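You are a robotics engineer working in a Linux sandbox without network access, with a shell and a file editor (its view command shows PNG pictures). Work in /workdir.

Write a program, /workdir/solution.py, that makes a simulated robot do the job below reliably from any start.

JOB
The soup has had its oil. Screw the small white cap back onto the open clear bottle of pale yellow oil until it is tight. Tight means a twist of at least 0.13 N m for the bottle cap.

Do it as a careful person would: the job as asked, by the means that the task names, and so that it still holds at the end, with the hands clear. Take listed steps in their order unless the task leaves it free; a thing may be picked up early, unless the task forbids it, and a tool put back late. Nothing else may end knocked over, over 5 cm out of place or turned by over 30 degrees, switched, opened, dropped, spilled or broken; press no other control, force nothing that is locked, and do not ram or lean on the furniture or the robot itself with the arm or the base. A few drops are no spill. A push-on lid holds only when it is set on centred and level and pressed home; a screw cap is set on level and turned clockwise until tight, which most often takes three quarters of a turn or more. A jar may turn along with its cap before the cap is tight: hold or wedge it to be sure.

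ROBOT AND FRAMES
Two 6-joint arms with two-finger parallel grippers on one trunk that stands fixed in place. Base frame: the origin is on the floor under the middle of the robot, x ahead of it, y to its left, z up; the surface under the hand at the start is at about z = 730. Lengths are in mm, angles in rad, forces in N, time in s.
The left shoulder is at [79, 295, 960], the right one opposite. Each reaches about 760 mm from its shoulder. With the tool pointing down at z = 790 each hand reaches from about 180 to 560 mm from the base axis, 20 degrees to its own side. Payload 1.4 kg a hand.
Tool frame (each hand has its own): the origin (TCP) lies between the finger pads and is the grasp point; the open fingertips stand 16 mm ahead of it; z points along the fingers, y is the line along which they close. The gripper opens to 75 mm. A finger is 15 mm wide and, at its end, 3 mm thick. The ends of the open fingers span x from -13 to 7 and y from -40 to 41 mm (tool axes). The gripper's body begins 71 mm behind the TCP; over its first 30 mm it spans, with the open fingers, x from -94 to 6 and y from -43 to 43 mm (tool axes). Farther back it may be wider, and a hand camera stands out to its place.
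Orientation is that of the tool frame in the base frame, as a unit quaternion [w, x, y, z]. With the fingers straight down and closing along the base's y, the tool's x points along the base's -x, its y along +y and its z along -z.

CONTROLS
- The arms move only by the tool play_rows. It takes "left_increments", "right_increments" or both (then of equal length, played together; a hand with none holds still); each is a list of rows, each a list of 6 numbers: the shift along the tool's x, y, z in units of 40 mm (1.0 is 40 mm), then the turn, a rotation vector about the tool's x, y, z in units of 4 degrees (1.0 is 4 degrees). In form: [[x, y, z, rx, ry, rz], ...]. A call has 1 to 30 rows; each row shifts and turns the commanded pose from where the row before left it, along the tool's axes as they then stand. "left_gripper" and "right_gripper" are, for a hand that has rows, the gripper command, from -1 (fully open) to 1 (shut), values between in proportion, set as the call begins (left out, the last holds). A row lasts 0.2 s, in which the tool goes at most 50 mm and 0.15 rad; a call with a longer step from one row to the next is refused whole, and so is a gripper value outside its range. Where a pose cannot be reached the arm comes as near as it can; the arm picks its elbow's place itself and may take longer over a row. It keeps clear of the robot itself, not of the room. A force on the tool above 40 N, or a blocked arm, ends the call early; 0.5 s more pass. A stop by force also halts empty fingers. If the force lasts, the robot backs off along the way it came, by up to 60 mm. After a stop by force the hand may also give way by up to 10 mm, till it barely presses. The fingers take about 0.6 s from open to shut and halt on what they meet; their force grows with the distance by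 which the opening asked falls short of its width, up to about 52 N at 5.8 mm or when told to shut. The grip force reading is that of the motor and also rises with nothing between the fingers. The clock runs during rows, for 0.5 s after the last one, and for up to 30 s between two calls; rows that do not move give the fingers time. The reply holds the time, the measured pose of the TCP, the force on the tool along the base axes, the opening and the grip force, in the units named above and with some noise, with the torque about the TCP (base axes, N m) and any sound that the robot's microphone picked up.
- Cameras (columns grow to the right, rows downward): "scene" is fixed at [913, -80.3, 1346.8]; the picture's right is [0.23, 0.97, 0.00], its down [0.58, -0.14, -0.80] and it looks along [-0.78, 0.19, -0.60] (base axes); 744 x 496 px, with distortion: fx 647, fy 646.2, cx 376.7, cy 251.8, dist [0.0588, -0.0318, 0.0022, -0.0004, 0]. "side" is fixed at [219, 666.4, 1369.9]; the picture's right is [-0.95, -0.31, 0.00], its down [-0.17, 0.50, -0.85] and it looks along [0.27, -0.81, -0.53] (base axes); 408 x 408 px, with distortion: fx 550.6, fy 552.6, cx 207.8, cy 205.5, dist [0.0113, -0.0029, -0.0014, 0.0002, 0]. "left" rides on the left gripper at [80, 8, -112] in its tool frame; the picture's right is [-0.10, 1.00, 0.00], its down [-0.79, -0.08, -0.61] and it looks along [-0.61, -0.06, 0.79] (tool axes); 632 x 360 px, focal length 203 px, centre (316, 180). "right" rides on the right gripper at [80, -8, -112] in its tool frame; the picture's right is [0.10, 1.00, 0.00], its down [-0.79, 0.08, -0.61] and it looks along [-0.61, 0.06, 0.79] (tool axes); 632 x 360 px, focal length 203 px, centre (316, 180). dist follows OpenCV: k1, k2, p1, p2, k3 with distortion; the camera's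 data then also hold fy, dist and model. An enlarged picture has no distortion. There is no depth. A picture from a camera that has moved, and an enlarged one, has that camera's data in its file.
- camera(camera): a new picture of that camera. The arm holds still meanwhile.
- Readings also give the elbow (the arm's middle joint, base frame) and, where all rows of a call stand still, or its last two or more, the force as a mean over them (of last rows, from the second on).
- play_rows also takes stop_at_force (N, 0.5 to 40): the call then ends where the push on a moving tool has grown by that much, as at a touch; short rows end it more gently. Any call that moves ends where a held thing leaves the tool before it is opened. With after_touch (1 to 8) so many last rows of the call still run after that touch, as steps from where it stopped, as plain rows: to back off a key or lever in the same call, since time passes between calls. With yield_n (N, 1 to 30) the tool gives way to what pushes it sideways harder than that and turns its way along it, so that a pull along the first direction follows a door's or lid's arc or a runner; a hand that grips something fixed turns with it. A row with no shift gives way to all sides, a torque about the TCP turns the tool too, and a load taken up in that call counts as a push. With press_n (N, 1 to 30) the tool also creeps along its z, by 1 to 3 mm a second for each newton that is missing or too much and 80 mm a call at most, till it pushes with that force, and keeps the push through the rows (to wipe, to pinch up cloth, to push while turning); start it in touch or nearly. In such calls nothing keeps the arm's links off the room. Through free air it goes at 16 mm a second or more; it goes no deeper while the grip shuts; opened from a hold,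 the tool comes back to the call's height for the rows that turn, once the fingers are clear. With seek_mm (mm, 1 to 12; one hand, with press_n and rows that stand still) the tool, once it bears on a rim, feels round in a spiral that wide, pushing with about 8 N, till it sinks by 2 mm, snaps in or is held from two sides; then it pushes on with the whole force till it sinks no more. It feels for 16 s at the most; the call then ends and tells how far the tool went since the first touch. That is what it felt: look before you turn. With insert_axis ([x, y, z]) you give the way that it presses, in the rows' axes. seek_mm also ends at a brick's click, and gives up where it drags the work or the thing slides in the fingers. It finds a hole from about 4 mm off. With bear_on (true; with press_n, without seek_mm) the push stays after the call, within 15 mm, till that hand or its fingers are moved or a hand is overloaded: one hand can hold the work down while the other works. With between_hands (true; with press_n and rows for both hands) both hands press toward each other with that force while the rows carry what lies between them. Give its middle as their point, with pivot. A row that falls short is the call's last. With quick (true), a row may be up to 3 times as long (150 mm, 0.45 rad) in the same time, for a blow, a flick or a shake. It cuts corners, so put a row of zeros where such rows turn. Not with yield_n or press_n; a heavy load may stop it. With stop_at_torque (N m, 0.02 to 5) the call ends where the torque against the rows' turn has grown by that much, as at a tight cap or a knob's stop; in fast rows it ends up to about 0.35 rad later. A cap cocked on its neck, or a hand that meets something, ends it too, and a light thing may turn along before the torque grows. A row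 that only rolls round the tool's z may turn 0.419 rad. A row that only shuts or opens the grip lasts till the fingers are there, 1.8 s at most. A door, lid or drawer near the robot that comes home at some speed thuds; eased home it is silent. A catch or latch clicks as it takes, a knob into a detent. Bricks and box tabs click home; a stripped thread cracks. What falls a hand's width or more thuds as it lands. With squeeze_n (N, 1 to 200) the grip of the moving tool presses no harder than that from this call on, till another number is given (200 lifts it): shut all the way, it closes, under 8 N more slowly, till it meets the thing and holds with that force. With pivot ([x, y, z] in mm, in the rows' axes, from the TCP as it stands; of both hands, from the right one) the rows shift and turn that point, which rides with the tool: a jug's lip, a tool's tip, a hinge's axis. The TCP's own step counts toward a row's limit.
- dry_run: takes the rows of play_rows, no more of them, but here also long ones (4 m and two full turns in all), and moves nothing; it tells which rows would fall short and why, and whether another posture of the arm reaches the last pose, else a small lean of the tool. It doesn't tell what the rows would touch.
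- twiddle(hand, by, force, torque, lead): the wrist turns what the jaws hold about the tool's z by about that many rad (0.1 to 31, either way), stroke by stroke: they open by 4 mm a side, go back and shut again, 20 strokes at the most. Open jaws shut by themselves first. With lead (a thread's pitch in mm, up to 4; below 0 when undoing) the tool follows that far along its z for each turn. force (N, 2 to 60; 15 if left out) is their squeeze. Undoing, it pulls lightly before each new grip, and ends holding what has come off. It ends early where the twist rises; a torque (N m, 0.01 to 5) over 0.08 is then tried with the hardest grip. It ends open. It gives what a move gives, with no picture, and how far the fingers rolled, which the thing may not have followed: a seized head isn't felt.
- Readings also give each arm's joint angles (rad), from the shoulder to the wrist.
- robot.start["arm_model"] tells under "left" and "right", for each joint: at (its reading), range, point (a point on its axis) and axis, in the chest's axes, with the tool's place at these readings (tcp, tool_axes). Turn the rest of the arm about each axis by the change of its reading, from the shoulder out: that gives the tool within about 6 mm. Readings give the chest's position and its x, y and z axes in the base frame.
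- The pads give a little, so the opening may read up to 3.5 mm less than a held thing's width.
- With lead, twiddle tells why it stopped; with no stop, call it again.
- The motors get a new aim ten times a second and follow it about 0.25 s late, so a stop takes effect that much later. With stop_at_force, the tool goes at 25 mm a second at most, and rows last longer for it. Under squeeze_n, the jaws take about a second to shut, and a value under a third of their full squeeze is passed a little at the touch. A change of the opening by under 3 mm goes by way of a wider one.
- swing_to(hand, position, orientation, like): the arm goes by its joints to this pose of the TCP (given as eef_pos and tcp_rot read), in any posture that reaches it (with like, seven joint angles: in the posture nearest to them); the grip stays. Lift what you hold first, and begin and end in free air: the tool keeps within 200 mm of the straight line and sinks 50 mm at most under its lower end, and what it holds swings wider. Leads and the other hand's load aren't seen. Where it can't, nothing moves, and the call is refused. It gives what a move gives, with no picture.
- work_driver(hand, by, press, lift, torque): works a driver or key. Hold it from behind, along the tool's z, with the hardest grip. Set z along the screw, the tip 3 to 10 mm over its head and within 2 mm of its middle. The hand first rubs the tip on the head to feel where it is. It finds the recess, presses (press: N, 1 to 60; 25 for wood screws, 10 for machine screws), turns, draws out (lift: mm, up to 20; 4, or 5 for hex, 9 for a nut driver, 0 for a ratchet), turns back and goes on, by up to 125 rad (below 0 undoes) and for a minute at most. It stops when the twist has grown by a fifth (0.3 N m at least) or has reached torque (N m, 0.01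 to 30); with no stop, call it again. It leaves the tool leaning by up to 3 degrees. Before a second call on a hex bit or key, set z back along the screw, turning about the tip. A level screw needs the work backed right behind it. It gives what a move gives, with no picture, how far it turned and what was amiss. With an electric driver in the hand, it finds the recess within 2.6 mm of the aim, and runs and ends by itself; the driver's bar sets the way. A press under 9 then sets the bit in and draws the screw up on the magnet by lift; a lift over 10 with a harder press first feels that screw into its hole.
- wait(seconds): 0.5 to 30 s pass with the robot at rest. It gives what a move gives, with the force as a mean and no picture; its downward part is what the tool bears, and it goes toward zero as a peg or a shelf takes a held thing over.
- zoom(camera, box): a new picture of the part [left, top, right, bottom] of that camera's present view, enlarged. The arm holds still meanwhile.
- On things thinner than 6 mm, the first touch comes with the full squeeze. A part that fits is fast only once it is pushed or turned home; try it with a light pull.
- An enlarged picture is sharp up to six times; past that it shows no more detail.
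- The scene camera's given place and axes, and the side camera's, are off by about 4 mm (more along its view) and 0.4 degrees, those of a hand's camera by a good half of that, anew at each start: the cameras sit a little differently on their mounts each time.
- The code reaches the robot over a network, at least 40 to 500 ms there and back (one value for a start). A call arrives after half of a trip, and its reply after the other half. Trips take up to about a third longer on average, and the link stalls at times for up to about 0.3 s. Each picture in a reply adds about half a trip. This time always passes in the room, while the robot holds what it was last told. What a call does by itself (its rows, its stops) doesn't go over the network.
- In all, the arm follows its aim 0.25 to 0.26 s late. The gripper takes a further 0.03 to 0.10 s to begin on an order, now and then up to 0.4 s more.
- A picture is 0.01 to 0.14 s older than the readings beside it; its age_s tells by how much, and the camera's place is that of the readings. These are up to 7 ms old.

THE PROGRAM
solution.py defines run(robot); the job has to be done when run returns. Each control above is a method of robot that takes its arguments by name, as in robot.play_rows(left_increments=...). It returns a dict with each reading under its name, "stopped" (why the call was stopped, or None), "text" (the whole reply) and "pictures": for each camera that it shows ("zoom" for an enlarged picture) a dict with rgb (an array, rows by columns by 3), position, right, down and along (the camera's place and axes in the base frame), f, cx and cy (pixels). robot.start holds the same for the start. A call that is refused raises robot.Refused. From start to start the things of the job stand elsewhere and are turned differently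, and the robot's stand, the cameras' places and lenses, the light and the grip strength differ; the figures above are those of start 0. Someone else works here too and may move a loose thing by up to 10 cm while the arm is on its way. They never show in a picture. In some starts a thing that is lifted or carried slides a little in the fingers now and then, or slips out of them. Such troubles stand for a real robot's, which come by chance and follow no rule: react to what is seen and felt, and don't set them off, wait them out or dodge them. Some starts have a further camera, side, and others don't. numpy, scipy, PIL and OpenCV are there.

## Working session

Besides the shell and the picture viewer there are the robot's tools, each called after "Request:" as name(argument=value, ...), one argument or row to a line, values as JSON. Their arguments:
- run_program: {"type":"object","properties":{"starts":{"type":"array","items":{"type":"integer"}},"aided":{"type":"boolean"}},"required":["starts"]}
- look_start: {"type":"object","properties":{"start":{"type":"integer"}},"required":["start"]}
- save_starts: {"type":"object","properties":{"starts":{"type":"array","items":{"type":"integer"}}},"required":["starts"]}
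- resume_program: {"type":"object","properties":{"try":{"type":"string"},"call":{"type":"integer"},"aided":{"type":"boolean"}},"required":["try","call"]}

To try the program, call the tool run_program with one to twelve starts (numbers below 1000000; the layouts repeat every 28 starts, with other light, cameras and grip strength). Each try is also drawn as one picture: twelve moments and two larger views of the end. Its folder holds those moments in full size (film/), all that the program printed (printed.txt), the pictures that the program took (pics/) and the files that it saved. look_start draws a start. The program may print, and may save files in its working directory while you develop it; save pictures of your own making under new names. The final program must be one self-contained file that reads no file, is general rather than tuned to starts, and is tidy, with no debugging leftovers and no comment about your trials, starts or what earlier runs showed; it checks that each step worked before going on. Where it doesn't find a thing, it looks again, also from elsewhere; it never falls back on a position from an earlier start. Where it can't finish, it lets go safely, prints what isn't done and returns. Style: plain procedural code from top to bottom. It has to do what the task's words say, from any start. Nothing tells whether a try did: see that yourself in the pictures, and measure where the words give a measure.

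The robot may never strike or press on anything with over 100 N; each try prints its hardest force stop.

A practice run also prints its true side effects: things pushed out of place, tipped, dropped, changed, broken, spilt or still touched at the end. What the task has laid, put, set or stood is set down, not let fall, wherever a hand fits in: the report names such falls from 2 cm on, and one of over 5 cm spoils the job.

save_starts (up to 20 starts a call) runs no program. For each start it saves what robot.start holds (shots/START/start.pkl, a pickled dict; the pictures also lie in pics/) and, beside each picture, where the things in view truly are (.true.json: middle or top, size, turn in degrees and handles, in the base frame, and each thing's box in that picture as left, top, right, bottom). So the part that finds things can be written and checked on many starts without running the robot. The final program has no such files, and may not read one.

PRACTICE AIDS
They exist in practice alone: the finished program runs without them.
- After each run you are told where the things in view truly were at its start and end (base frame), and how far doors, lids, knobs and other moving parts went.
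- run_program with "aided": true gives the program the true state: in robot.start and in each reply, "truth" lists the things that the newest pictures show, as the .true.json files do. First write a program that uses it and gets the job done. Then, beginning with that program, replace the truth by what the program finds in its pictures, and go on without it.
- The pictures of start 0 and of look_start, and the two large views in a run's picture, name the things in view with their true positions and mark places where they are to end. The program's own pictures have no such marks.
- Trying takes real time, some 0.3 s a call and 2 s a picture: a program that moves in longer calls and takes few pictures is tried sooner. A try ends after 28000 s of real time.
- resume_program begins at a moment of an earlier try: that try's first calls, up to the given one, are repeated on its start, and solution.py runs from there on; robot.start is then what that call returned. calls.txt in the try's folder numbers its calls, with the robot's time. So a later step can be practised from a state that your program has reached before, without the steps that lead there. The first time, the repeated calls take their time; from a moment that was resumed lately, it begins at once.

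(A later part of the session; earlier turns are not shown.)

View /workdir/v/a.png

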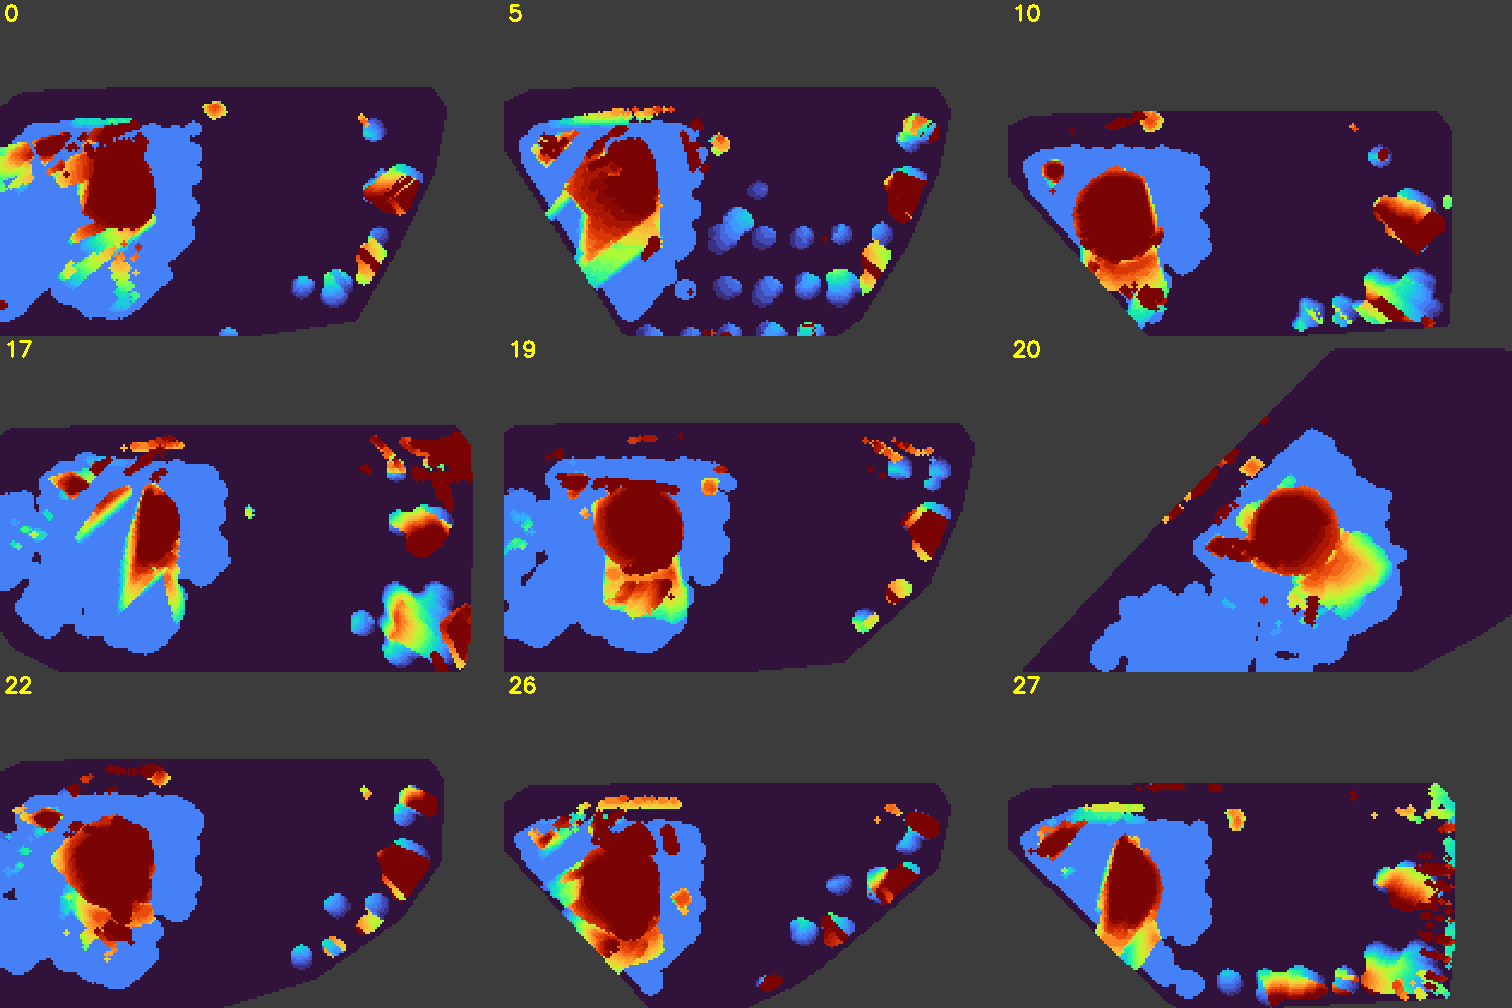

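```bash
cd /workdir/dev; ls -la; cat mk.sh; cat p0_head.py p1_cam.py p2_arm.py
```

```text
total 184
drwxr-xr-x 2 agent agent  4096 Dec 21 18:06 .
drwxr-xr-x 9 agent agent  4096 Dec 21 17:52 ..
-rw-r--r-- 1 agent agent   413 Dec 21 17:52 cache.py
-rw-r--r-- 1 agent agent  1426 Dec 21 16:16 common.py
-rw-r--r-- 1 agent agent  1964 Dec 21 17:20 dbg.py
-rw-r--r-- 1 agent agent  1650 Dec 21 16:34 e1.py
-rw-r--r-- 1 agent agent  3117 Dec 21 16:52 e2.py
-rw-r--r-- 1 agent agent   894 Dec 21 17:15 e3.py
-rw-r--r-- 1 agent agent   876 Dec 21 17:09 e4.py
-rw-r--r-- 1 agent agent   797 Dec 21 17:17 e5.py
-rw-r--r-- 1 agent agent  1526 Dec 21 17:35 e6.py
-rw-r--r-- 1 agent agent   701 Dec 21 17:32 e7.py
-rw-r--r-- 1 agent agent  2079 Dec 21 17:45 e8.py
-rw-r--r-- 1 agent agent  1304 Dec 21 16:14 kin.py
-rwxr-xr-x 1 agent agent   139 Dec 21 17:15 last.sh
-rw-r--r-- 1 agent agent 30602 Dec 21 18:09 lib.py
-rwxr-xr-x 1 agent agent   106 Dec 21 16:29 mk.sh
-rw-r--r-- 1 agent agent  1530 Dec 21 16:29 p0_head.py
-rw-r--r-- 1 agent agent  1849 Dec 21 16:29 p1_cam.py
-rw-r--r-- 1 agent agent  3291 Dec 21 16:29 p2_arm.py
-rw-r--r-- 1 agent agent  9975 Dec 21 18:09 p3_survey.py
-rw-r--r-- 1 agent agent  3096 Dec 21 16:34 p4_move.py
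-rw-r--r-- 1 agent agent  5884 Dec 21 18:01 p5_see.py
-rw-r--r-- 1 agent agent  4977 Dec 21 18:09 p6_find.py
-rw-r--r-- 1 agent agent  2728 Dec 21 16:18 reg.py
-rw-r--r-- 1 agent agent   544 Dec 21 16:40 sv.py
-rw-r--r-- 1 agent agent   988 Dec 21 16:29 t1.py
-rw-r--r-- 1 agent agent  1471 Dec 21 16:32 t2.py
-rw-r--r-- 1 agent agent   826 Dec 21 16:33 t3.py
-rw-r--r-- 1 agent agent  1370 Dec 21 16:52 t4.py
-rw-r--r-- 1 agent agent   651 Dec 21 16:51 t5.py
-rw-r--r-- 1 agent agent   886 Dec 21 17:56 t6.py
-rw-r--r-- 1 agent agent   619 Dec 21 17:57 t7.py
-rw-r--r-- 1 agent agent  1221 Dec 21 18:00 t8.py
-rw-r--r-- 1 agent agent   519 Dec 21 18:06 t9.py
#!/bin/sh
cd /workdir/dev; cat p[0-8]*.py > lib.py; [ -n "$1" ] && cat lib.py "$@" > ../solution.py; true
"""Screw the small white cap onto the open oil bottle.

Lengths are in mm and angles in rad.  A pose is a 4x4 matrix in the base frame.
"""
import cv2
import numpy as np
from scipy.spatial.transform import Rotation

TABLE = 730.0
UP = np.array([0.0, 0.0, 1.0])
DEG = np.pi / 180


class Trouble(Exception):
    """A step did not work; the text says what is not done."""


# ---------------------------------------------------------------- geometry

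def rot(vector):
    return Rotation.from_rotvec(vector).as_matrix()


def rotvec(matrix):
    return Rotation.from_matrix(matrix).as_rotvec()


def frame(place, axes=np.eye(3)):
    pose = np.eye(4)
    pose[:3, :3], pose[:3, 3] = axes, place
    return pose


def apply(pose, points):
    return np.asarray(points, float) @ pose[:3, :3].T + pose[:3, 3]


def nudged(pose, step):
    """The pose shifted by step[:3] and turned about its own origin by step[3:], in base axes."""
    return frame(pose[:3, 3] + step[:3], rot(step[3:]) @ pose[:3, :3])


def gap(pose, goal):
    """The step that nudges pose onto goal."""
    return np.r_[goal[:3, 3] - pose[:3, 3], rotvec(goal[:3, :3] @ pose[:3, :3].T)]


def tool_axes(heading, tilt):
    """Fingers down, then raised by tilt toward heading; they close along a level line."""
    return rot(UP * heading) @ rot([0, -tilt, 0]) @ np.diag([-1.0, 1.0, -1.0])


def level(heading):
    return np.array([np.cos(heading), np.sin(heading), 0.0])


def wrap(angle, period=2 * np.pi):
    return (angle + period / 2) % period - period / 2


# ---------------------------------------------------------------- cameras

def given_pose(picture):
    axes = np.c_[picture["right"], picture["down"], picture["along"]]
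    return frame(picture["position"], Rotation.from_matrix(axes).as_matrix())


def project(view, points):
    """Pixel coordinates of base-frame points; far outside the picture for those behind it."""
    d = (np.asarray(points) - view["pose"][:3, 3]) @ view["pose"][:3, :3]
    depth = np.maximum(d[..., 2], 1e-3)
    x, y = d[..., 0] / depth, d[..., 1] / depth
    if view.get("dist") is not None:
        k1, k2, p1, p2, k3 = view["dist"]
        r2 = np.minimum(x * x + y * y, 1.0)
        scale = 1 + r2 * (k1 + r2 * (k2 + r2 * k3))
        x, y = (x * scale + 2 * p1 * x * y + p2 * (r2 + 2 * x * x),
                y * scale + 2 * p2 * x * y + p1 * (r2 + 2 * y * y))
    pixels = np.stack([view["f"] * x + view["cx"], view.get("fy", view["f"]) * y + view["cy"]], -1) - 0.5
    pixels[d[..., 2] < 1] = -1e4
    return np.clip(pixels, -1e4, 1e4).astype(np.float32)


def sample(view, image, points):
    """The image's values at a 2-D array of base-frame points, and which of them are in view."""
    pixels = project(view, points)
    rows, columns = image.shape[:2]
    seen = (pixels.min(-1) > 0) & (pixels[..., 0] < columns - 1) & (pixels[..., 1] < rows - 1)
    return cv2.remap(image, pixels, None, cv2.INTER_LINEAR, borderMode=cv2.BORDER_REPLICATE), seen


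def on_table(pose, rays):
    """Where rays, given in a camera's axes, meet the table."""
    rays = rays @ pose[:3, :3].T
    return pose[:3, 3] + rays * (TABLE - pose[2, 3]) / rays[:, 2:]


def blur(image, sigma):
    return cv2.GaussianBlur(image, (0, 0), sigma)


def grid(xs, ys, z):
    x, y = np.meshgrid(xs, ys, indexing="ij")
    return np.stack([x, y, np.full_like(x, z)], -1).astype(np.float32)


# ---------------------------------------------------------------- arms

JOINTS = [0, 1, 3, 4, 5, 6]
# Expected size of an arm's reading errors: six joint offsets, the tool's shift and turn on
# the wrist, and the shift of the whole arm.
ERROR_SIZE = np.r_[[0.5 * DEG] * 3, [1.5 * DEG] * 3, [8.0] * 3, [2.5 * DEG] * 3, [4.0] * 3]


def make_arm(start, hand):
    model, chest = start["arm_model"][hand], np.array(start["chest position"])
    axes = np.array(model["axis"])[JOINTS]
    arm = {"hand": hand, "at": np.array(model["at"])[JOINTS], "range": np.array(model["range"])[JOINTS],
           "points": np.array(model["point"])[JOINTS] + chest,
           "axes": axes / np.linalg.norm(axes, axis=1, keepdims=True),
           "tool": frame(np.array(model["tcp"]) + chest,
                         Rotation.from_matrix(np.array(model["tool_axes"]).T).as_matrix()),
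           "error": np.zeros(len(ERROR_SIZE)), "rest": np.zeros(6)}
    note_reading(arm, start)
    arm["aim"] = arm["read"]
    arm["camera"] = np.linalg.inv(arm["read"]) @ given_pose(start["pictures"][hand])
    return arm


def note_reading(arm, reply):
    hand = arm["hand"]
    axes = Rotation.from_quat(np.roll(reply[hand + "_tcp_rot"], -1)).as_matrix()
    arm["read"] = frame(reply[hand + "_eef_pos"], axes)
    arm["q"] = np.array(reply[hand + "_joint angles"])[JOINTS]
    arm["width"] = reply[hand + "_grip_width"]


def forward(arm, q):
    """The tool's pose at these joint angles, and its 6x6 Jacobian."""
    chain, points, axes = np.eye(4), [], []
    for point, axis, turn in zip(arm["points"], arm["axes"], rot(arm["axes"] * (q - arm["at"])[:, None])):
        points.append(apply(chain, point))
        axes.append(chain[:3, :3] @ axis)
        chain = chain @ frame(point - turn @ point, turn)
    pose = chain @ arm["tool"]
    return pose, np.c_[np.cross(axes, pose[:3, 3] - np.array(points)), axes].T


def inverse(arm, goal, q):
    """Joint angles near q for a pose as the motors read it, and how far they fall short."""
    weight = np.r_[1, 1, 1, 200, 200, 200]
    for _ in range(40):
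        pose, jacobian = forward(arm, q)
        miss, jacobian = gap(pose, goal) * weight, jacobian * weight[:, None]
        if np.linalg.norm(miss) < 0.02:
            break
        step = np.linalg.solve(jacobian.T @ jacobian + 50 * np.eye(6), jacobian.T @ miss)
        q = np.clip(q + step / max(1, np.abs(step).max() / 0.4), *arm["range"].T)
    return q, np.linalg.norm(miss)


def modelled(arm, q, read, error):
    """The tool's true pose, by the error model, where the motors read q and read."""
    pose = nudged(read, gap(forward(arm, q)[0], forward(arm, q + error[:6])[0]))
    return frame(error[12:]) @ pose @ frame(error[6:9], rot(error[9:12]))


def true_pose(arm):
    """The model's pose, plus what the hand's last picture showed beyond the model."""
    return nudged(modelled(arm, arm["q"], arm["read"], arm["error"]), arm["rest"])


def joints_for(arm, goal, q):
    """The joint readings near q at which the tool is truly at goal, and how far they fall short."""
    error = arm["error"]
    bare = frame(-error[12:]) @ nudged(goal, -arm["rest"]) @ np.linalg.inv(frame(error[6:9], rot(error[9:12])))
    q, short = inverse(arm, bare, q + error[:6])
    return q - error[:6], short
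```

```bash
cd /workdir/dev; cat p3_survey.py p4_move.py
```

```text
# ---------------------------------------------------------------- where the cameras truly are
# The tablecloth's print is matched between pictures.  One adjustment then gives the true pose
# of every picture and the errors of both arms.

CELL = 1.5
CLOTH = grid(np.arange(100, 900, CELL), np.arange(-600, 700, CELL), TABLE)
PATCH = 16
FIXED_SIZE = np.r_[[6.0] * 3, [0.4 * DEG] * 3]
REST_SIZE = np.r_[[1.0] * 3, [0.25 * DEG] * 3]


def cloth_print(view):
    """The picture's red pattern laid onto the table, and where whole patches of it are sharp."""
    rgb = view["rgb"].astype(np.float32)
    red, seen = sample(view, (rgb[..., 0] - rgb[..., 1]) / (rgb.sum(2) + 60), CLOTH)
    offset = CLOTH - view["pose"][:3, 3].astype(np.float32)
    seen &= (offset @ view["pose"][:3, 2]) ** 2 < 6 * view["f"] * (view["pose"][2, 3] - TABLE)
    pattern = (blur(red, 1) - blur(red, 6)) * seen
    usable = cv2.erode(seen.astype(np.uint8), np.ones((2 * PATCH + 1,) * 2, np.uint8)) > 0
    usable &= cv2.blur(pattern ** 2, (2 * PATCH + 1,) * 2) > 0.005 ** 2
    return {"pattern": pattern, "usable": usable, "pose": view["pose"]}


def mosaic(views):
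    """One print made of those of all pictures whose pose is known."""
    prints = [cloth_print(view) for view in views if view["arm"] is None or view["matches"]][:4]
    weights = [blur(one["usable"].astype(np.float32), 10) + 1e-4 for one in prints]
    return {"pattern": sum(one["pattern"] * weight for one, weight in zip(prints, weights)) / sum(weights),
            "usable": np.any([one["usable"] for one in prints], axis=0)}


def match_prints(new, old, reach):
    """Table points of the new print, and the points of the old one that look the same."""
    m = int(reach / CELL)
    edge, here, there = PATCH + m, [], []
    cells = np.argwhere((new["usable"] & old["usable"])[edge:-edge:16, edge:-edge:16]) * 16 + edge
    for i, j in cells:
        score = cv2.matchTemplate(old["pattern"][i - edge:i + edge + 1, j - edge:j + edge + 1],
                                  new["pattern"][i - PATCH:i + PATCH + 1, j - PATCH:j + PATCH + 1],
                                  cv2.TM_CCOEFF_NORMED)
        peaks = (score > 0.72) & (score == cv2.dilate(score, np.ones((5, 5), np.uint8)))
        for a, b in np.argwhere(peaks[1:-1, 1:-1]) + 1:
            low, high = score[[a - 1, a], [b, b - 1]], score[[a + 1, a], [b, b + 1]]
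            shift = np.array([a, b]) - m + 0.5 * (low - high) / (low + high - 2 * score[a, b] - 1e-6)
            here.append(CLOTH[i, j])
            there.append(CLOTH[i, j] + CELL * np.r_[shift, 0])
    return np.array(here, float).reshape(-1, 3), np.array(there, float).reshape(-1, 3)


def table_jacobian(pose, points):
    """How the table points that a camera sees move when the camera is nudged."""
    rays = points - pose[:3, 3]
    motion = np.concatenate([np.broadcast_to(np.eye(3), (len(rays), 3, 3)),
                             np.cross(np.eye(3), rays[:, None]).transpose(0, 2, 1)], 2)
    return (motion - rays[:, :, None] / rays[:, 2, None, None] * motion[:, 2:])[:, :2]


def rays_to(pose, points):
    return (points - pose[:3, 3]) @ pose[:3, :3]


def agreeing(here, there, tolerance):
    if len(here) < 12:
        return np.zeros(len(here), bool)
    chosen = cv2.findHomography(here[:, :2], there[:, :2], cv2.RANSAC, tolerance)[1].ravel() > 0
    return chosen & (chosen.sum() >= 10)


def rough_pose(view, old, anchor):
    """The pose that fits the old print and moves the anchor least: the print repeats."""
    here, there = match_prints(cloth_print(view), old, 60)
    best, least = view["pose"], 45.0
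    for _ in range(6):
        chosen = agreeing(here, there, 3.0)
        if not chosen.any():
            break
        pose, rays = view["pose"], rays_to(view["pose"], here[chosen])
        for _ in range(4):
            points = on_table(pose, rays)
            rows = np.vstack([table_jacobian(pose, points).reshape(-1, 6), np.diag([0.1] * 3 + [10] * 3)])
            miss = np.r_[(there[chosen] - points)[:, :2].ravel(), np.zeros(6)]
            pose = nudged(pose, np.linalg.lstsq(rows, miss, rcond=None)[0])
        moved = np.linalg.norm(apply(pose @ np.linalg.inv(view["pose"]), anchor) - anchor)
        if moved < least:
            best, least = pose, moved
        here, there = here[~chosen], there[~chosen]
    return best


def expected_pose(view, error):
    arm = view["arm"]
    return modelled(arm, view["q"], view["read"], error) @ arm["camera"]


def adjust(world):
    """Least-squares poses of all pictures and errors of both arms."""
    views, arms, count = world["views"], [world["left"], world["right"]], len(ERROR_SIZE)
    first = 6 * len(views)
    for _ in range(3):
        normal, pull = np.zeros((first + 2 * count,) * 2), np.zeros(first + 2 * count)

        def add(columns, rows, miss):
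            normal[np.ix_(columns, columns)] += rows.T @ rows
            pull[columns] += rows.T @ miss

        for k, arm in enumerate(arms):
            add(first + k * count + np.arange(count), np.diag(1 / ERROR_SIZE), -arm["error"] / ERROR_SIZE)
        for k, view in enumerate(views):
            own = 6 * k + np.arange(6)
            if view["arm"] is None:
                add(own, np.diag(1 / FIXED_SIZE), gap(view["pose"], given_pose(view)) / FIXED_SIZE)
                continue
            error = view["arm"]["error"]
            expected = expected_pose(view, error)
            if "slope" not in view or k == len(views) - 1:
                view["slope"] = np.array([gap(expected, expected_pose(view, error + step)) / step.sum()
                                          for step in np.diag(0.01 * ERROR_SIZE)]).T
            columns = np.r_[own, first + (view["arm"] is arms[1]) * count + np.arange(count)]
            add(columns, np.c_[np.eye(6), -view["slope"]] / REST_SIZE[:, None],
                gap(view["pose"], expected) / REST_SIZE)
        for a, rays_a, b, rays_b in world["links"]:
            here, there = on_table(views[a]["pose"], rays_a), on_table(views[b]["pose"], rays_b)
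            miss = (there - here)[:, :2]
            spread = np.sqrt(1 + (miss ** 2).sum(1, keepdims=True) / (1 + 4 * np.median(miss ** 2)))
            rows = np.concatenate([table_jacobian(views[a]["pose"], here),
                                   -table_jacobian(views[b]["pose"], there)], 2)
            add(np.r_[6 * a + np.arange(6), 6 * b + np.arange(6)],
                (rows / spread[:, :, None]).reshape(-1, 12), (miss / spread).ravel())
        step = np.linalg.solve(normal, pull)
        for k, view in enumerate(views):
            view["pose"] = nudged(view["pose"], step[6 * k:6 * k + 6])
        for k, arm in enumerate(arms):
            arm["error"] = arm["error"] + step[first + k * count:first + (k + 1) * count]
    for view in views:
        if view["arm"] is not None:
            arm = view["arm"]
            arm["rest"] = gap(modelled(arm, view["q"], view["read"], arm["error"]),
                              view["pose"] @ np.linalg.inv(arm["camera"]))


def survey(world, name, picture):
    """Adds a picture to the adjustment and returns it as a view with its true pose."""
    arm, views = world.get(name), world["views"]
    view = dict(picture, name=name, arm=arm, pose=given_pose(picture), matches=0)
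    anchor = np.array([450.0, 0.0, TABLE])
    if arm is not None:
        view.update(q=arm["q"], read=arm["read"], pose=true_pose(arm) @ arm["camera"])
        anchor = true_pose(arm)[:3, 3]
    if views and not any(old["name"] == name and old["matches"] for old in views):
        view["pose"] = rough_pose(view, mosaic(views), anchor)
    partners = [k for k, old in enumerate(views) if "print" in old]
    views.append(view)
    links = world["links"]
    for reach in (20, 5):
        new, world["links"], view["matches"] = cloth_print(view), list(links), 0
        for k in partners:
            if np.abs(gap(views[k]["print"]["pose"], views[k]["pose"]) / REST_SIZE).max() > 1.5:
                views[k]["print"] = cloth_print(views[k])
            old = views[k]["print"]
            here, there = match_prints(new, old, reach)
            chosen = agreeing(here, there, 1.5)
            if chosen.any():
                world["links"].append((len(views) - 1, rays_to(new["pose"], here[chosen]),
                                       k, rays_to(old["pose"], there[chosen])))
                view["matches"] += chosen.sum()
        adjust(world)
    view["print"] = cloth_print(view)
    for old in [old for old in views if old["name"] == name][1:-2]:
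        old.pop("print", None)
    return view


def make_world(robot):
    start = robot.start
    world = {"robot": robot, "left": make_arm(start, "left"), "right": make_arm(start, "right"), "views": [], "links": []}
    world["cameras"] = [name for name in ("scene", "side", "right", "left") if name in start["pictures"]]
    for name in world["cameras"]:
        survey(world, name, start["pictures"][name])
    return world


def look(world, name):
    """A new picture with its true pose."""
    picture = world["robot"].camera(camera=name)["pictures"][name]
    if name in ("left", "right"):
        return survey(world, name, picture)
    return dict(next(view for view in world["views"] if view["name"] == name), rgb=picture["rgb"])


def close_up(world, view, point, radius):
    """An enlarged picture round a point, from a camera that has not moved since view."""
    u, v = project(view, np.array([point]))[0]
    rows, columns = view["rgb"].shape[:2]
    half = np.clip(view["f"] * radius / ((point - view["pose"][:3, 3]) @ view["pose"][:3, 2]),
                   rows / 12, rows / 2)
    wide = half * columns / rows
    u, v = np.clip(u, wide, columns - wide), np.clip(v, half, rows - half)
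    box = [int(u - wide), int(v - half), int(u + wide), int(v + half)]
    picture = world["robot"].zoom(camera=view["name"], box=box)["pictures"]["zoom"]
    return dict(picture, name=view["name"], pose=view["pose"])


# ---------------------------------------------------------------- moving

# How far a joint's command must lead it before its friction lets it move.
SLACK = np.array([4, 13, 10, 7, 5, 5]) * 1e-3


def note_reply(world, reply):
    for hand in ("left", "right"):
        note_reading(world[hand], reply)
    return reply


def play(world, arm, aims, **options):
    """Plays one row for each aim (a pose as the motors read it)."""
    for first in range(0, len(aims), 30):
        rows = []
        for aim in aims[first:first + 30]:
            step = np.linalg.inv(arm["aim"]) @ aim
            rows.append([*(step[:3, 3] / 40), *(rotvec(step[:3, :3]) / (4 * DEG))])
            arm["aim"] = aim
        reply = note_reply(world, world["robot"].play_rows(**{arm["hand"] + "_increments": rows}, **options))
        if reply["stopped"]:
            arm["aim"] = arm["read"]
            break
    return reply


def steps_to(start, goal, shift, turn):
    step = gap(start, goal)
    count = int(np.ceil(max(np.linalg.norm(step[:3]) / shift, np.linalg.norm(step[3:]) / turn, 1)))
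    return [nudged(start, step * k / count) for k in range(1, count + 1)]


def aims_for(arm, poses):
    """Aims that take the tool through these true poses, each joint led by its slack."""
    aims, q, lead = [], arm["q"], np.zeros(6)
    for pose in poses:
        next_q, short = joints_for(arm, pose, q)
        if short > 1:
            raise Trouble(f"the {arm['hand']} hand cannot reach {pose[:3, 3].round()}")
        lead = np.clip(lead + 2 * (next_q - q), -0.8 * SLACK, 0.8 * SLACK)
        aims.append(forward(arm, next_q + lead)[0])
        q = next_q
    return aims


def move(world, arm, *goals, shift=25.0, turn=0.11, **options):
    """Straight lines through true poses."""
    poses = [true_pose(arm)]
    for goal in goals:
        poses += steps_to(poses[-1], goal, shift, turn)
    aims = [arm["aim"]]
    for aim in aims_for(arm, poses[1:]):
        aims += steps_to(aims[-1], aim, 48, 0.145)
    return play(world, arm, aims[1:], **options)


def settle(world, arm, goal, within=0.7, tries=6):
    """Works the joints' friction off until the tool is truly at goal; returns what is left in mm."""
    for _ in range(tries):
        left = gap(true_pose(arm), goal)
        if np.linalg.norm(left[:3]) < within and np.linalg.norm(left[3:]) < 0.01 * within:
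            break
        miss = joints_for(arm, goal, arm["q"])[0] - arm["q"]
        lead = inverse(arm, arm["aim"], arm["q"])[0] - arm["q"]
        way = np.sign(miss)
        lead = np.where(np.abs(miss) > 0.0012, way * np.maximum(0.6 * SLACK, way * lead) + 0.8 * miss, 0.7 * lead)
        play(world, arm, steps_to(arm["aim"], forward(arm, arm["q"] + lead)[0], 20, 0.1))
    return np.linalg.norm(gap(true_pose(arm), goal)[:3])


def grip(world, arm, opening, squeeze=200):
    """Sets the jaws' opening in mm and gives them time to get there."""
    options = {arm["hand"] + "_gripper": 1 - opening / 37.5, "squeeze_n": squeeze}
    play(world, arm, [arm["aim"]] * (3 if squeeze == 200 else 6), **options)
    return arm["width"]
```

```bash
cd /workdir/dev; cat p5_see.py p6_find.py
```

```text
# ---------------------------------------------------------------- measuring the cap and the mouth

CAP_RADIUS, CAP_HEIGHT = 13.0, 16.0
CAP_TOP_RADIUS = 12.9
RIM_HEIGHT = 14.8
MOUTH_RADIUS = 9.15
BOTTLE_HEIGHT = 144.0


def circle(pose, radii, count=72):
    """Points round the pose's z axis: one row for each direction, one column for each radius."""
    angles = np.arange(count) * 2 * np.pi / count
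    directions = np.c_[np.cos(angles), np.sin(angles), np.zeros(count)]
    return apply(pose, directions[:, None] * np.reshape(radii, (1, -1, 1)))


def dark_line(profiles):
    """How much darker each place of the radial profiles (0.1 mm apart) is than both its sides."""
    light = cv2.blur(np.log(profiles.mean(2) + 15), (7, 1))
    return np.minimum(np.roll(light, 13, 1), np.roll(light, -13, 1)) * 0.5 \
        + 0.25 * (np.roll(light, 13, 1) + np.roll(light, -13, 1)) - light


def tint(logs):
    """Blue over green, which shadows leave alone: lower on the cap's top than on the cloth."""
    return logs[..., 2] - logs[..., 1]


def end_of_top(profiles):
    """How sharply the tint at the start of the radial profiles ends at each place."""
    blue = cv2.blur(tint(np.log(profiles + 15)), (3, 3))
    blue = np.clip(blue - np.median(blue[:, :10]), 0, 0.08)
    return cv2.filter2D(blue, -1, np.r_[[-1.0] * 7, 0, [1.0] * 7][None] / 7)


def fit_circle(view, pose, radius, response, least, freedom):
    """Fits a circle of known radius to a picture, beginning at pose.

    freedom is how far each of the six nudges may go.  Returns the pose and the share of the
    circle that the picture bears out."""
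    first, offsets = pose, np.arange(-45, 46) * 0.1
    image, share = blur(view["rgb"].astype(np.float32), 0.7), 0.0
    for window in (3.0, 2.0, 1.2, 0.8):
        points = circle(pose, radius + offsets)
        profiles, seen = sample(view, image, points)
        score = blur_along(response(profiles)) * (np.abs(offsets) <= window)
        best, good = score.argmax(1), (score.max(1) > least) & seen.all(1)
        if good.sum() < 12:
            return first, 0.0
        found = project(view, points[np.arange(len(best)), best])[good]
        outward = (project(view, points[:, -1]) - project(view, points[:, 0]))[good] / 9
        along = np.gradient(project(view, points[:, 45]), axis=0)[good]
        normal = np.c_[along[:, 1], -along[:, 0]]
        normal /= (normal * outward).sum(1, keepdims=True)

        def misses(trial):
            return ((found - project(view, circle(trial, [radius])[good, 0])) * normal).sum(1)

        for _ in range(5):
            miss = misses(pose)
            slope = np.array([(miss - misses(nudged(pose, step))) / step.sum()
                              for step in np.diag([0.2] * 3 + [0.01] * 3)]).T
            weight = 5 / np.sqrt(1 + (miss / (0.2 * window)) ** 2) ** 2
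            rows = np.vstack([slope * weight[:, None], np.diag(1 / np.array(freedom))])
            pose = nudged(pose, np.linalg.lstsq(rows, np.r_[miss * weight, gap(pose, first) / freedom], rcond=None)[0])
        share = (np.abs(misses(pose)) < 0.35).sum() / len(best)
    return pose, share


def blur_along(score):
    return cv2.blur(score.astype(np.float32), (3, 1))


def ring_search(view, centre, reach, radius, measure):
    """The level place within reach of centre where measure, given the picture laid level, is best."""
    offsets = np.arange(-reach - radius - 4, reach + radius + 4, 0.4)
    points = grid(centre[0] + offsets, centre[1] + offsets, centre[2])
    flat, seen = sample(view, view["rgb"].astype(np.float32), points)
    score = np.where(seen & (np.linalg.norm(points - centre, axis=2) < reach), measure(np.log(flat + 15)), -1)
    return points[np.unravel_index(score.argmax(), score.shape)].astype(float), score.max()


def band(inner, outer, cell=0.4, angle=0.0, width=np.pi):
    """A kernel that takes the mean over a ring, or over a sector of it."""
    x, y = np.mgrid[-int(outer / cell):int(outer / cell) + 1, -int(outer / cell):int(outer / cell) + 1] * cell
    inside = (np.hypot(x, y) >= inner) & (np.hypot(x, y) <= outer) & (np.abs(wrap(np.arctan2(y, x) - angle)) <= width)
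    return (inside / inside.sum()).astype(np.float32)


def mouth_measure(flat, cell=0.4):
    """High where a ring of the mouth's size is darker than both its sides, all round."""
    light, score = flat.mean(2), 0
    for angle in np.arange(8) * np.pi / 4:
        inner, ring, outer = (cv2.filter2D(light, -1, band(MOUTH_RADIUS + a, MOUTH_RADIUS + b, cell, angle, np.pi / 8))
                              for a, b in ((-3.6, -1.7), (-0.7, 0.7), (1.7, 3.6)))
        score = score + np.clip(np.minimum(inner, outer) - ring, -0.1, 0.2) / 8
    return score


def cap_measure(flat, cell=0.4):
    """High where an even disc of the cap's size is less blue than what lies all round it."""
    blue, disc = blur(tint(flat), 0.8 / cell), band(0, CAP_TOP_RADIUS - 2, cell)
    mean = cv2.filter2D(blue, -1, disc)
    score = -np.sqrt(np.maximum(cv2.filter2D(blue ** 2, -1, disc) - mean ** 2, 0))
    for angle in np.arange(8) * np.pi / 4:
        outer = cv2.filter2D(blue, -1, band(CAP_TOP_RADIUS + 0.5, CAP_TOP_RADIUS + 3, cell, angle, np.pi / 8))
        score = score + np.clip(outer - mean, -0.05, 0.07) / 8
    return score


def measure_mouth(view, guess, reach, height_freedom):
    centre, _ = ring_search(view, guess, reach, MOUTH_RADIUS, mouth_measure)
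    pose, share = fit_circle(view, frame(centre), MOUTH_RADIUS, dark_line, 0.15, [9, 9, height_freedom, .02, .02, .01])
    return pose[:3, 3], share


def measure_cap(view, guess, reach, height_freedom):
    centre, _ = ring_search(view, guess, reach, CAP_TOP_RADIUS, cap_measure)
    pose, share = fit_circle(view, frame(centre), CAP_TOP_RADIUS, end_of_top, 0.015,
                             [9, 9, height_freedom, .02, .02, .01])
    return pose[:3, 3], share


# ---------------------------------------------------------------- the table and what stands on it

MAP_CELL = 5.0
MAP = grid(np.arange(100, 800, MAP_CELL), np.arange(-400, 650, MAP_CELL), TABLE)
PLACES = grid(np.arange(200, 780, 1.0), np.arange(-300, 560, 1.0), TABLE)
TALLEST = 160
TRAY_HEIGHT = 20


def balanced(view):
    """The picture's log colours, zero at the white of the cloth."""
    logs = np.log(blur(view["rgb"].astype(np.float32), 0.7) + 15)
    table, seen = sample(view, logs, MAP[40:110, 30:140])
    table = table[seen] if seen.any() else logs.reshape(-1, 3)
    return logs - np.median(table[table[:, 1] >= np.percentile(table[:, 1], 70)], axis=0)


def disc(radius):
    return cv2.getStructuringElement(cv2.MORPH_ELLIPSE, (2 * int(radius) + 1,) * 2)


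def pale(logs):
    return (logs[..., 1] > -0.9) & (logs[..., 1] - logs[..., 2] < 0.1)


def bare_cloth(view):
    """Where, on the CLOTH grid, the picture shows nothing but the flowered cloth."""
    logs, seen = sample(view, balanced(view), CLOTH)
    red, green, blue = logs.transpose(2, 0, 1)
    likely = seen & (green > -1.25) & (green - blue < 0.12)
    flowers = (likely & (np.minimum(red - green, 2 * (blue - green)) > 0.08)).astype(np.uint8)
    flowers = cv2.morphologyEx(flowers, cv2.MORPH_OPEN, disc(1))
    return cv2.morphologyEx(flowers, cv2.MORPH_CLOSE, disc(24 / CELL), borderValue=0) & likely


def largest(mask):
    labels = cv2.connectedComponents(mask.astype(np.uint8))[1]
    return mask & (labels == np.bincount(labels[mask], minlength=1).argmax())


def map_table(views):
    """How high the things on each cell of MAP may be, and which cells belong to the table.

    Nothing reaches above a line of sight that ends on bare cloth.  The largest covered area is
    the tray, on which only what is coloured in every picture stands tall."""
    heights = np.arange(0, TALLEST, 5.0)[:, None, None]
    voxels = (MAP + heights[..., None] * UP).reshape(-1, MAP.shape[1], 3)
    shape, over_cloth, over_pale, coloured = (len(heights), *MAP.shape[:2]), False, False, 0
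    for view in views:
        eye, logs = view["pose"][:3, 3], balanced(view)
        ends = eye + (voxels - eye) * (eye[2] - TABLE) / np.maximum(eye[2] - voxels[..., 2:], 1)
        cells = ((ends - CLOTH[0, 0]) / CELL).astype(np.float32)
        over_cloth |= cv2.remap(bare_cloth(view), cells[..., 1], cells[..., 0], cv2.INTER_NEAREST) > 0
        white, seen = sample(view, cv2.erode(pale(logs).astype(np.float32), disc(1)), voxels)
        over_pale |= seen & (white > 0.5)
        coloured += seen & (sample(view, logs[..., 0], voxels)[0] > -1.2)
    over_cloth = over_cloth.reshape(shape)
    cloth = cv2.morphologyEx(over_cloth[0].astype(np.uint8), cv2.MORPH_OPEN, disc(2))
    cloth &= largest(cv2.dilate(cloth, disc(5)) > 0)
    table = cv2.fillConvexPoly(np.zeros_like(cloth), cv2.convexHull(cv2.findNonZero(cloth)), 1) > 0
    tops = np.where(over_cloth, heights, TALLEST).min(0) * (cv2.erode(table.astype(np.uint8), disc(3)) > 0)
    covered = cv2.morphologyEx((tops > 0).astype(np.uint8), cv2.MORPH_OPEN, disc(3)) > 0
    tops = np.where(cv2.dilate(largest(covered).astype(np.uint8), disc(2)) > 0, TRAY_HEIGHT * (tops > 0), tops) * covered
    solid = ((coloured >= 3) & ~over_pale).reshape(shape) & ~over_cloth
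    tall = cv2.morphologyEx((solid * (heights + 15)).max(0) * table, cv2.MORPH_OPEN, disc(1))
    return np.maximum(tops, tall).astype(np.float32), table


def best_places(score, places, count, apart):
    found = []
    for _ in range(count):
        best = np.unravel_index(score.argmax(), score.shape)
        found.append(places[best].astype(float))
        score = np.where(np.linalg.norm(places - places[best], axis=2) < apart, -np.inf, score)
    return found


def likely_mouths(views):
    """Places of the mouth, best first: a dark ring at the bottle's height, with yellow oil under it."""
    places, total = PLACES + (BOTTLE_HEIGHT + 1) * UP, 0
    for view in views:
        logs = balanced(view)
        yellow = np.clip((logs[..., :2].min(2) - logs[..., 2] - 0.1) / 0.2, 0, 1) * (logs[..., 1] > -1.3)
        oil = np.mean([sample(view, yellow.astype(np.float32), PLACES + height * UP)[0] for height in (25, 50, 70)], 0)
        flat, seen = sample(view, np.log(view["rgb"].astype(np.float32) + 15), places)
        ring = cv2.dilate(mouth_measure(flat, 1.0), disc(4))
        total = total + seen * (np.clip(ring - 0.03, 0, 1) + 0.04 * np.minimum(blur(oil, 4), 0.5))
    return best_places(blur(total, 2), places, 4, 30)


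def likely_caps(views):
    """Places of the cap's rim, best first."""
    places, total = PLACES + RIM_HEIGHT * UP, 0
    for view in views:
        flat, seen = sample(view, balanced(view), places)
        middle = blur(flat, 4)
        white = seen & (middle[..., 1] > -0.7) & (tint(middle) > -0.25)
        total = total + cv2.dilate(np.clip(cap_measure(flat, 1.0), 0, 1) * white, disc(3))
    return best_places(blur(total, 2), places, 4, 30)
```

```bash
cd /workdir/dev; cat dbg.py common.py last.sh cache.py t7.py t9.py sv.py
```

```text
import pickle, traceback, time
np.set_printoptions(precision=2, suppress=True, linewidth=200)
LOG = open('log.txt', 'w')
SAVED = []
def log(*a):
    print(*a, file=LOG, flush=True)
def show(s): return np.r_[s[:3], s[3:] / DEG]
def keep(tag, view):
    SAVED.append((tag, {k: v for k, v in view.items() if k not in ('arm', 'print', 'slope')}))
class Spy:
    def __init__(self, robot):
        self.robot, self.start, self.Refused, self.n = robot, robot.start, robot.Refused, 0; self.quiet = False
    def __getattr__(self, name):
        def call(**k):
            r = getattr(self.robot, name)(**k); self.n += 1
            if name in ('camera', 'zoom') or self.quiet: return r
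            h = k.get('hand') or ('left' if 'left_increments' in k else 'right')
            extra = [l for l in r['text'].split('\n') if not l.startswith(('left_', 'right_', 'chest', 't:')) and 'joints allow' not in l]
            opts = {a: (len(b) if 'incr' in a else b) for a, b in k.items() if a not in ('position', 'orientation', 'like')}
            if name == 'dry_run': log(f'  #{self.n} dry', extra); return r
            log(f'  #{self.n} t={r["t"]} {name[:5]}', str(opts).replace('_increments', '').replace("'", ''), r[h + '_eef_pos'], 'F', r[h + '_force'], r[h + '_moment'], 'w', r[h + '_grip_width'], r[h + '_grip_force'], r['stopped'] or '', *extra)
            return r
        return call
def run(robot):
    try:
        job(Spy(robot))
    except Exception:
        log(traceback.format_exc()); print(traceback.format_exc()[-300:])
    pickle.dump(SAVED, open('views.pkl', 'wb'))
def stash(w, name, **extra):
    d = {k: v for k, v in w.items() if k != 'robot'}
    for v in d['views']: pass
    pickle.dump((d, extra), open(name + '.pkl', 'wb')); log('STASH', name, 'after call', w['robot'].n)
def unstash(robot, path):
    import glob
    d, extra = pickle.load(open(sorted(glob.glob('/workdir/runs/' + path))[-1], 'rb')); d['robot'] = robot
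    return d, extra
import pickle, json, numpy as np, cv2, os, glob
def load(s): return pickle.load(open(f'/workdir/shots/{s}/start.pkl','rb'))
def truth(s):
    T={}
    for f in glob.glob(f'/workdir/shots/{s}/pics/*.true.json'):
        cam=f.split('_')[-1].split('.')[0]
        for t in json.load(open(f))['things']:
            k=(t['name'],tuple(t['centre']))
            T.setdefault(k,dict(t,boxes={}))['boxes'][cam]=t.get('box')
    return list(T.values())
def sheet(ims,cols,name):
    h=max(i.shape[0] for i in ims); w=max(i.shape[1] for i in ims)
    rows=(len(ims)+cols-1)//cols
    S=np.zeros((rows*h,cols*w,3),np.uint8)
    for k,i in enumerate(ims):
        S[k//cols*h:k//cols*h+i.shape[0],k%cols*w:k%cols*w+i.shape[1]]=i
    cv2.imwrite(name,S[:,:,::-1])
def project(c,P):
    d=np.asarray(P,float)-c['position']
    z=d@c['along']; zz=np.maximum(z,1e-3); x=d@c['right']/zz; y=d@c['down']/zz
    if c.get('dist') is not None:
        k1,k2,p1,p2,k3=c['dist']; r=np.minimum(x*x+y*y,1.5); s=1+r*(k1+r*(k2+r*k3))
        x,y=x*s+2*p1*x*y+p2*(r+2*x*x),y*s+p1*(r+2*y*y)+2*p2*x*y
    return np.stack([c['f']*x+c['cx']-.5,c.get('fy',c['f'])*y+c['cy']-.5],-1)
def topview(c,z=730,x=(200,900),y=(-600,600),s=1.5):
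    X,Y=np.meshgrid(np.arange(x[0],x[1],s),np.arange(y[0],y[1],s),indexing='ij')
    uv=project(c,np.stack([X,Y,np.full_like(X,z)],-1)).astype(np.float32)
    return cv2.remap(c['rgb'],uv[...,0],uv[...,1],cv2.INTER_LINEAR)
#!/bin/sh
cd /workdir/dev; d=$(ls -d ../runs/* | tail -1); echo $d; cat $d/log.txt; [ -n "$1" ] && python3 sv.py $(basename $d) "$@"; true
import sys, types
from common import load, pickle
from lib import *
for s in map(int, sys.argv[1:]):
    w = make_world(types.SimpleNamespace(start=load(s))); w.pop('robot')
    for v in w['views']: v.pop('print', None)
    pickle.dump(w, open(f'/workdir/cache/{s}.pkl', 'wb'))
    print(s, [int(v['matches']) for v in w['views']], w['left']['read'][:3, 3].round(), w['right']['read'][:3, 3].round(), flush=True)
import sys, time
from common import pickle, sheet, truth
from lib import *
np.set_printoptions(precision=0,suppress=True)
for s in range(int(sys.argv[1]),40,2):
    w=pickle.load(open(f'/workdir/cache/{s}.pkl','rb')); t=time.time()
    B=[np.array(x['centre']) for x in truth(s) if x['name'].startswith('almond')][0]
    out=[]
    for V in (w['views'],[v for v in w['views'] if v['name']!='side']):
        m=likely_mouths(V); d=[np.linalg.norm((p-B)[:2]) for p in m]; c=likely_caps(V)
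        out.append(f'bottle rank {np.argmin(d)} {min(d):.0f}mm cap {c[0][:2]}')
    print(s,*out,round(time.time()-t,1),flush=True)
import sys, time
from common import pickle, sheet, truth
from lib import *
ims=[]
for s in map(int,sys.argv[1:]):
    w=pickle.load(open(f'/workdir/cache/{s}.pkl','rb')); t=time.time()
    H,T=map_table(w['views']); 
    im=cv2.applyColorMap(np.clip(H*2,0,255).astype(np.uint8),cv2.COLORMAP_TURBO)[...,::-1].copy(); im[~T]=60
    im=cv2.resize(im,None,fx=2.4,fy=2.4,interpolation=cv2.INTER_NEAREST); cv2.putText(im,str(s),(4,20),0,.7,(255,255,0),2); ims.append(im)
print(time.time()-t); sheet(ims,3,'/workdir/v/a.png')
# usage: sv.py run cols scale tag-substring...
import sys
from common import *
d=sorted(glob.glob('/workdir/runs/*'+sys.argv[1]))[-1]; V=pickle.load(open(d+'/views.pkl','rb'))
import re
ims=[]; sc=float(sys.argv[3])
for t,v in V:
    if any(re.search(p,t) for p in sys.argv[4:]):
        i=(255*(v['rgb']/255.)**0.75).astype(np.uint8); k=sc*632/i.shape[1]; i=cv2.resize(i,None,fx=k,fy=k,interpolation=cv2.INTER_AREA); cv2.putText(i,t,(4,16),0,0.55,(255,255,0),2); ims.append(i)
sheet(ims,int(sys.argv[2]),'/workdir/v/a.png'); print(d,len(ims))
```

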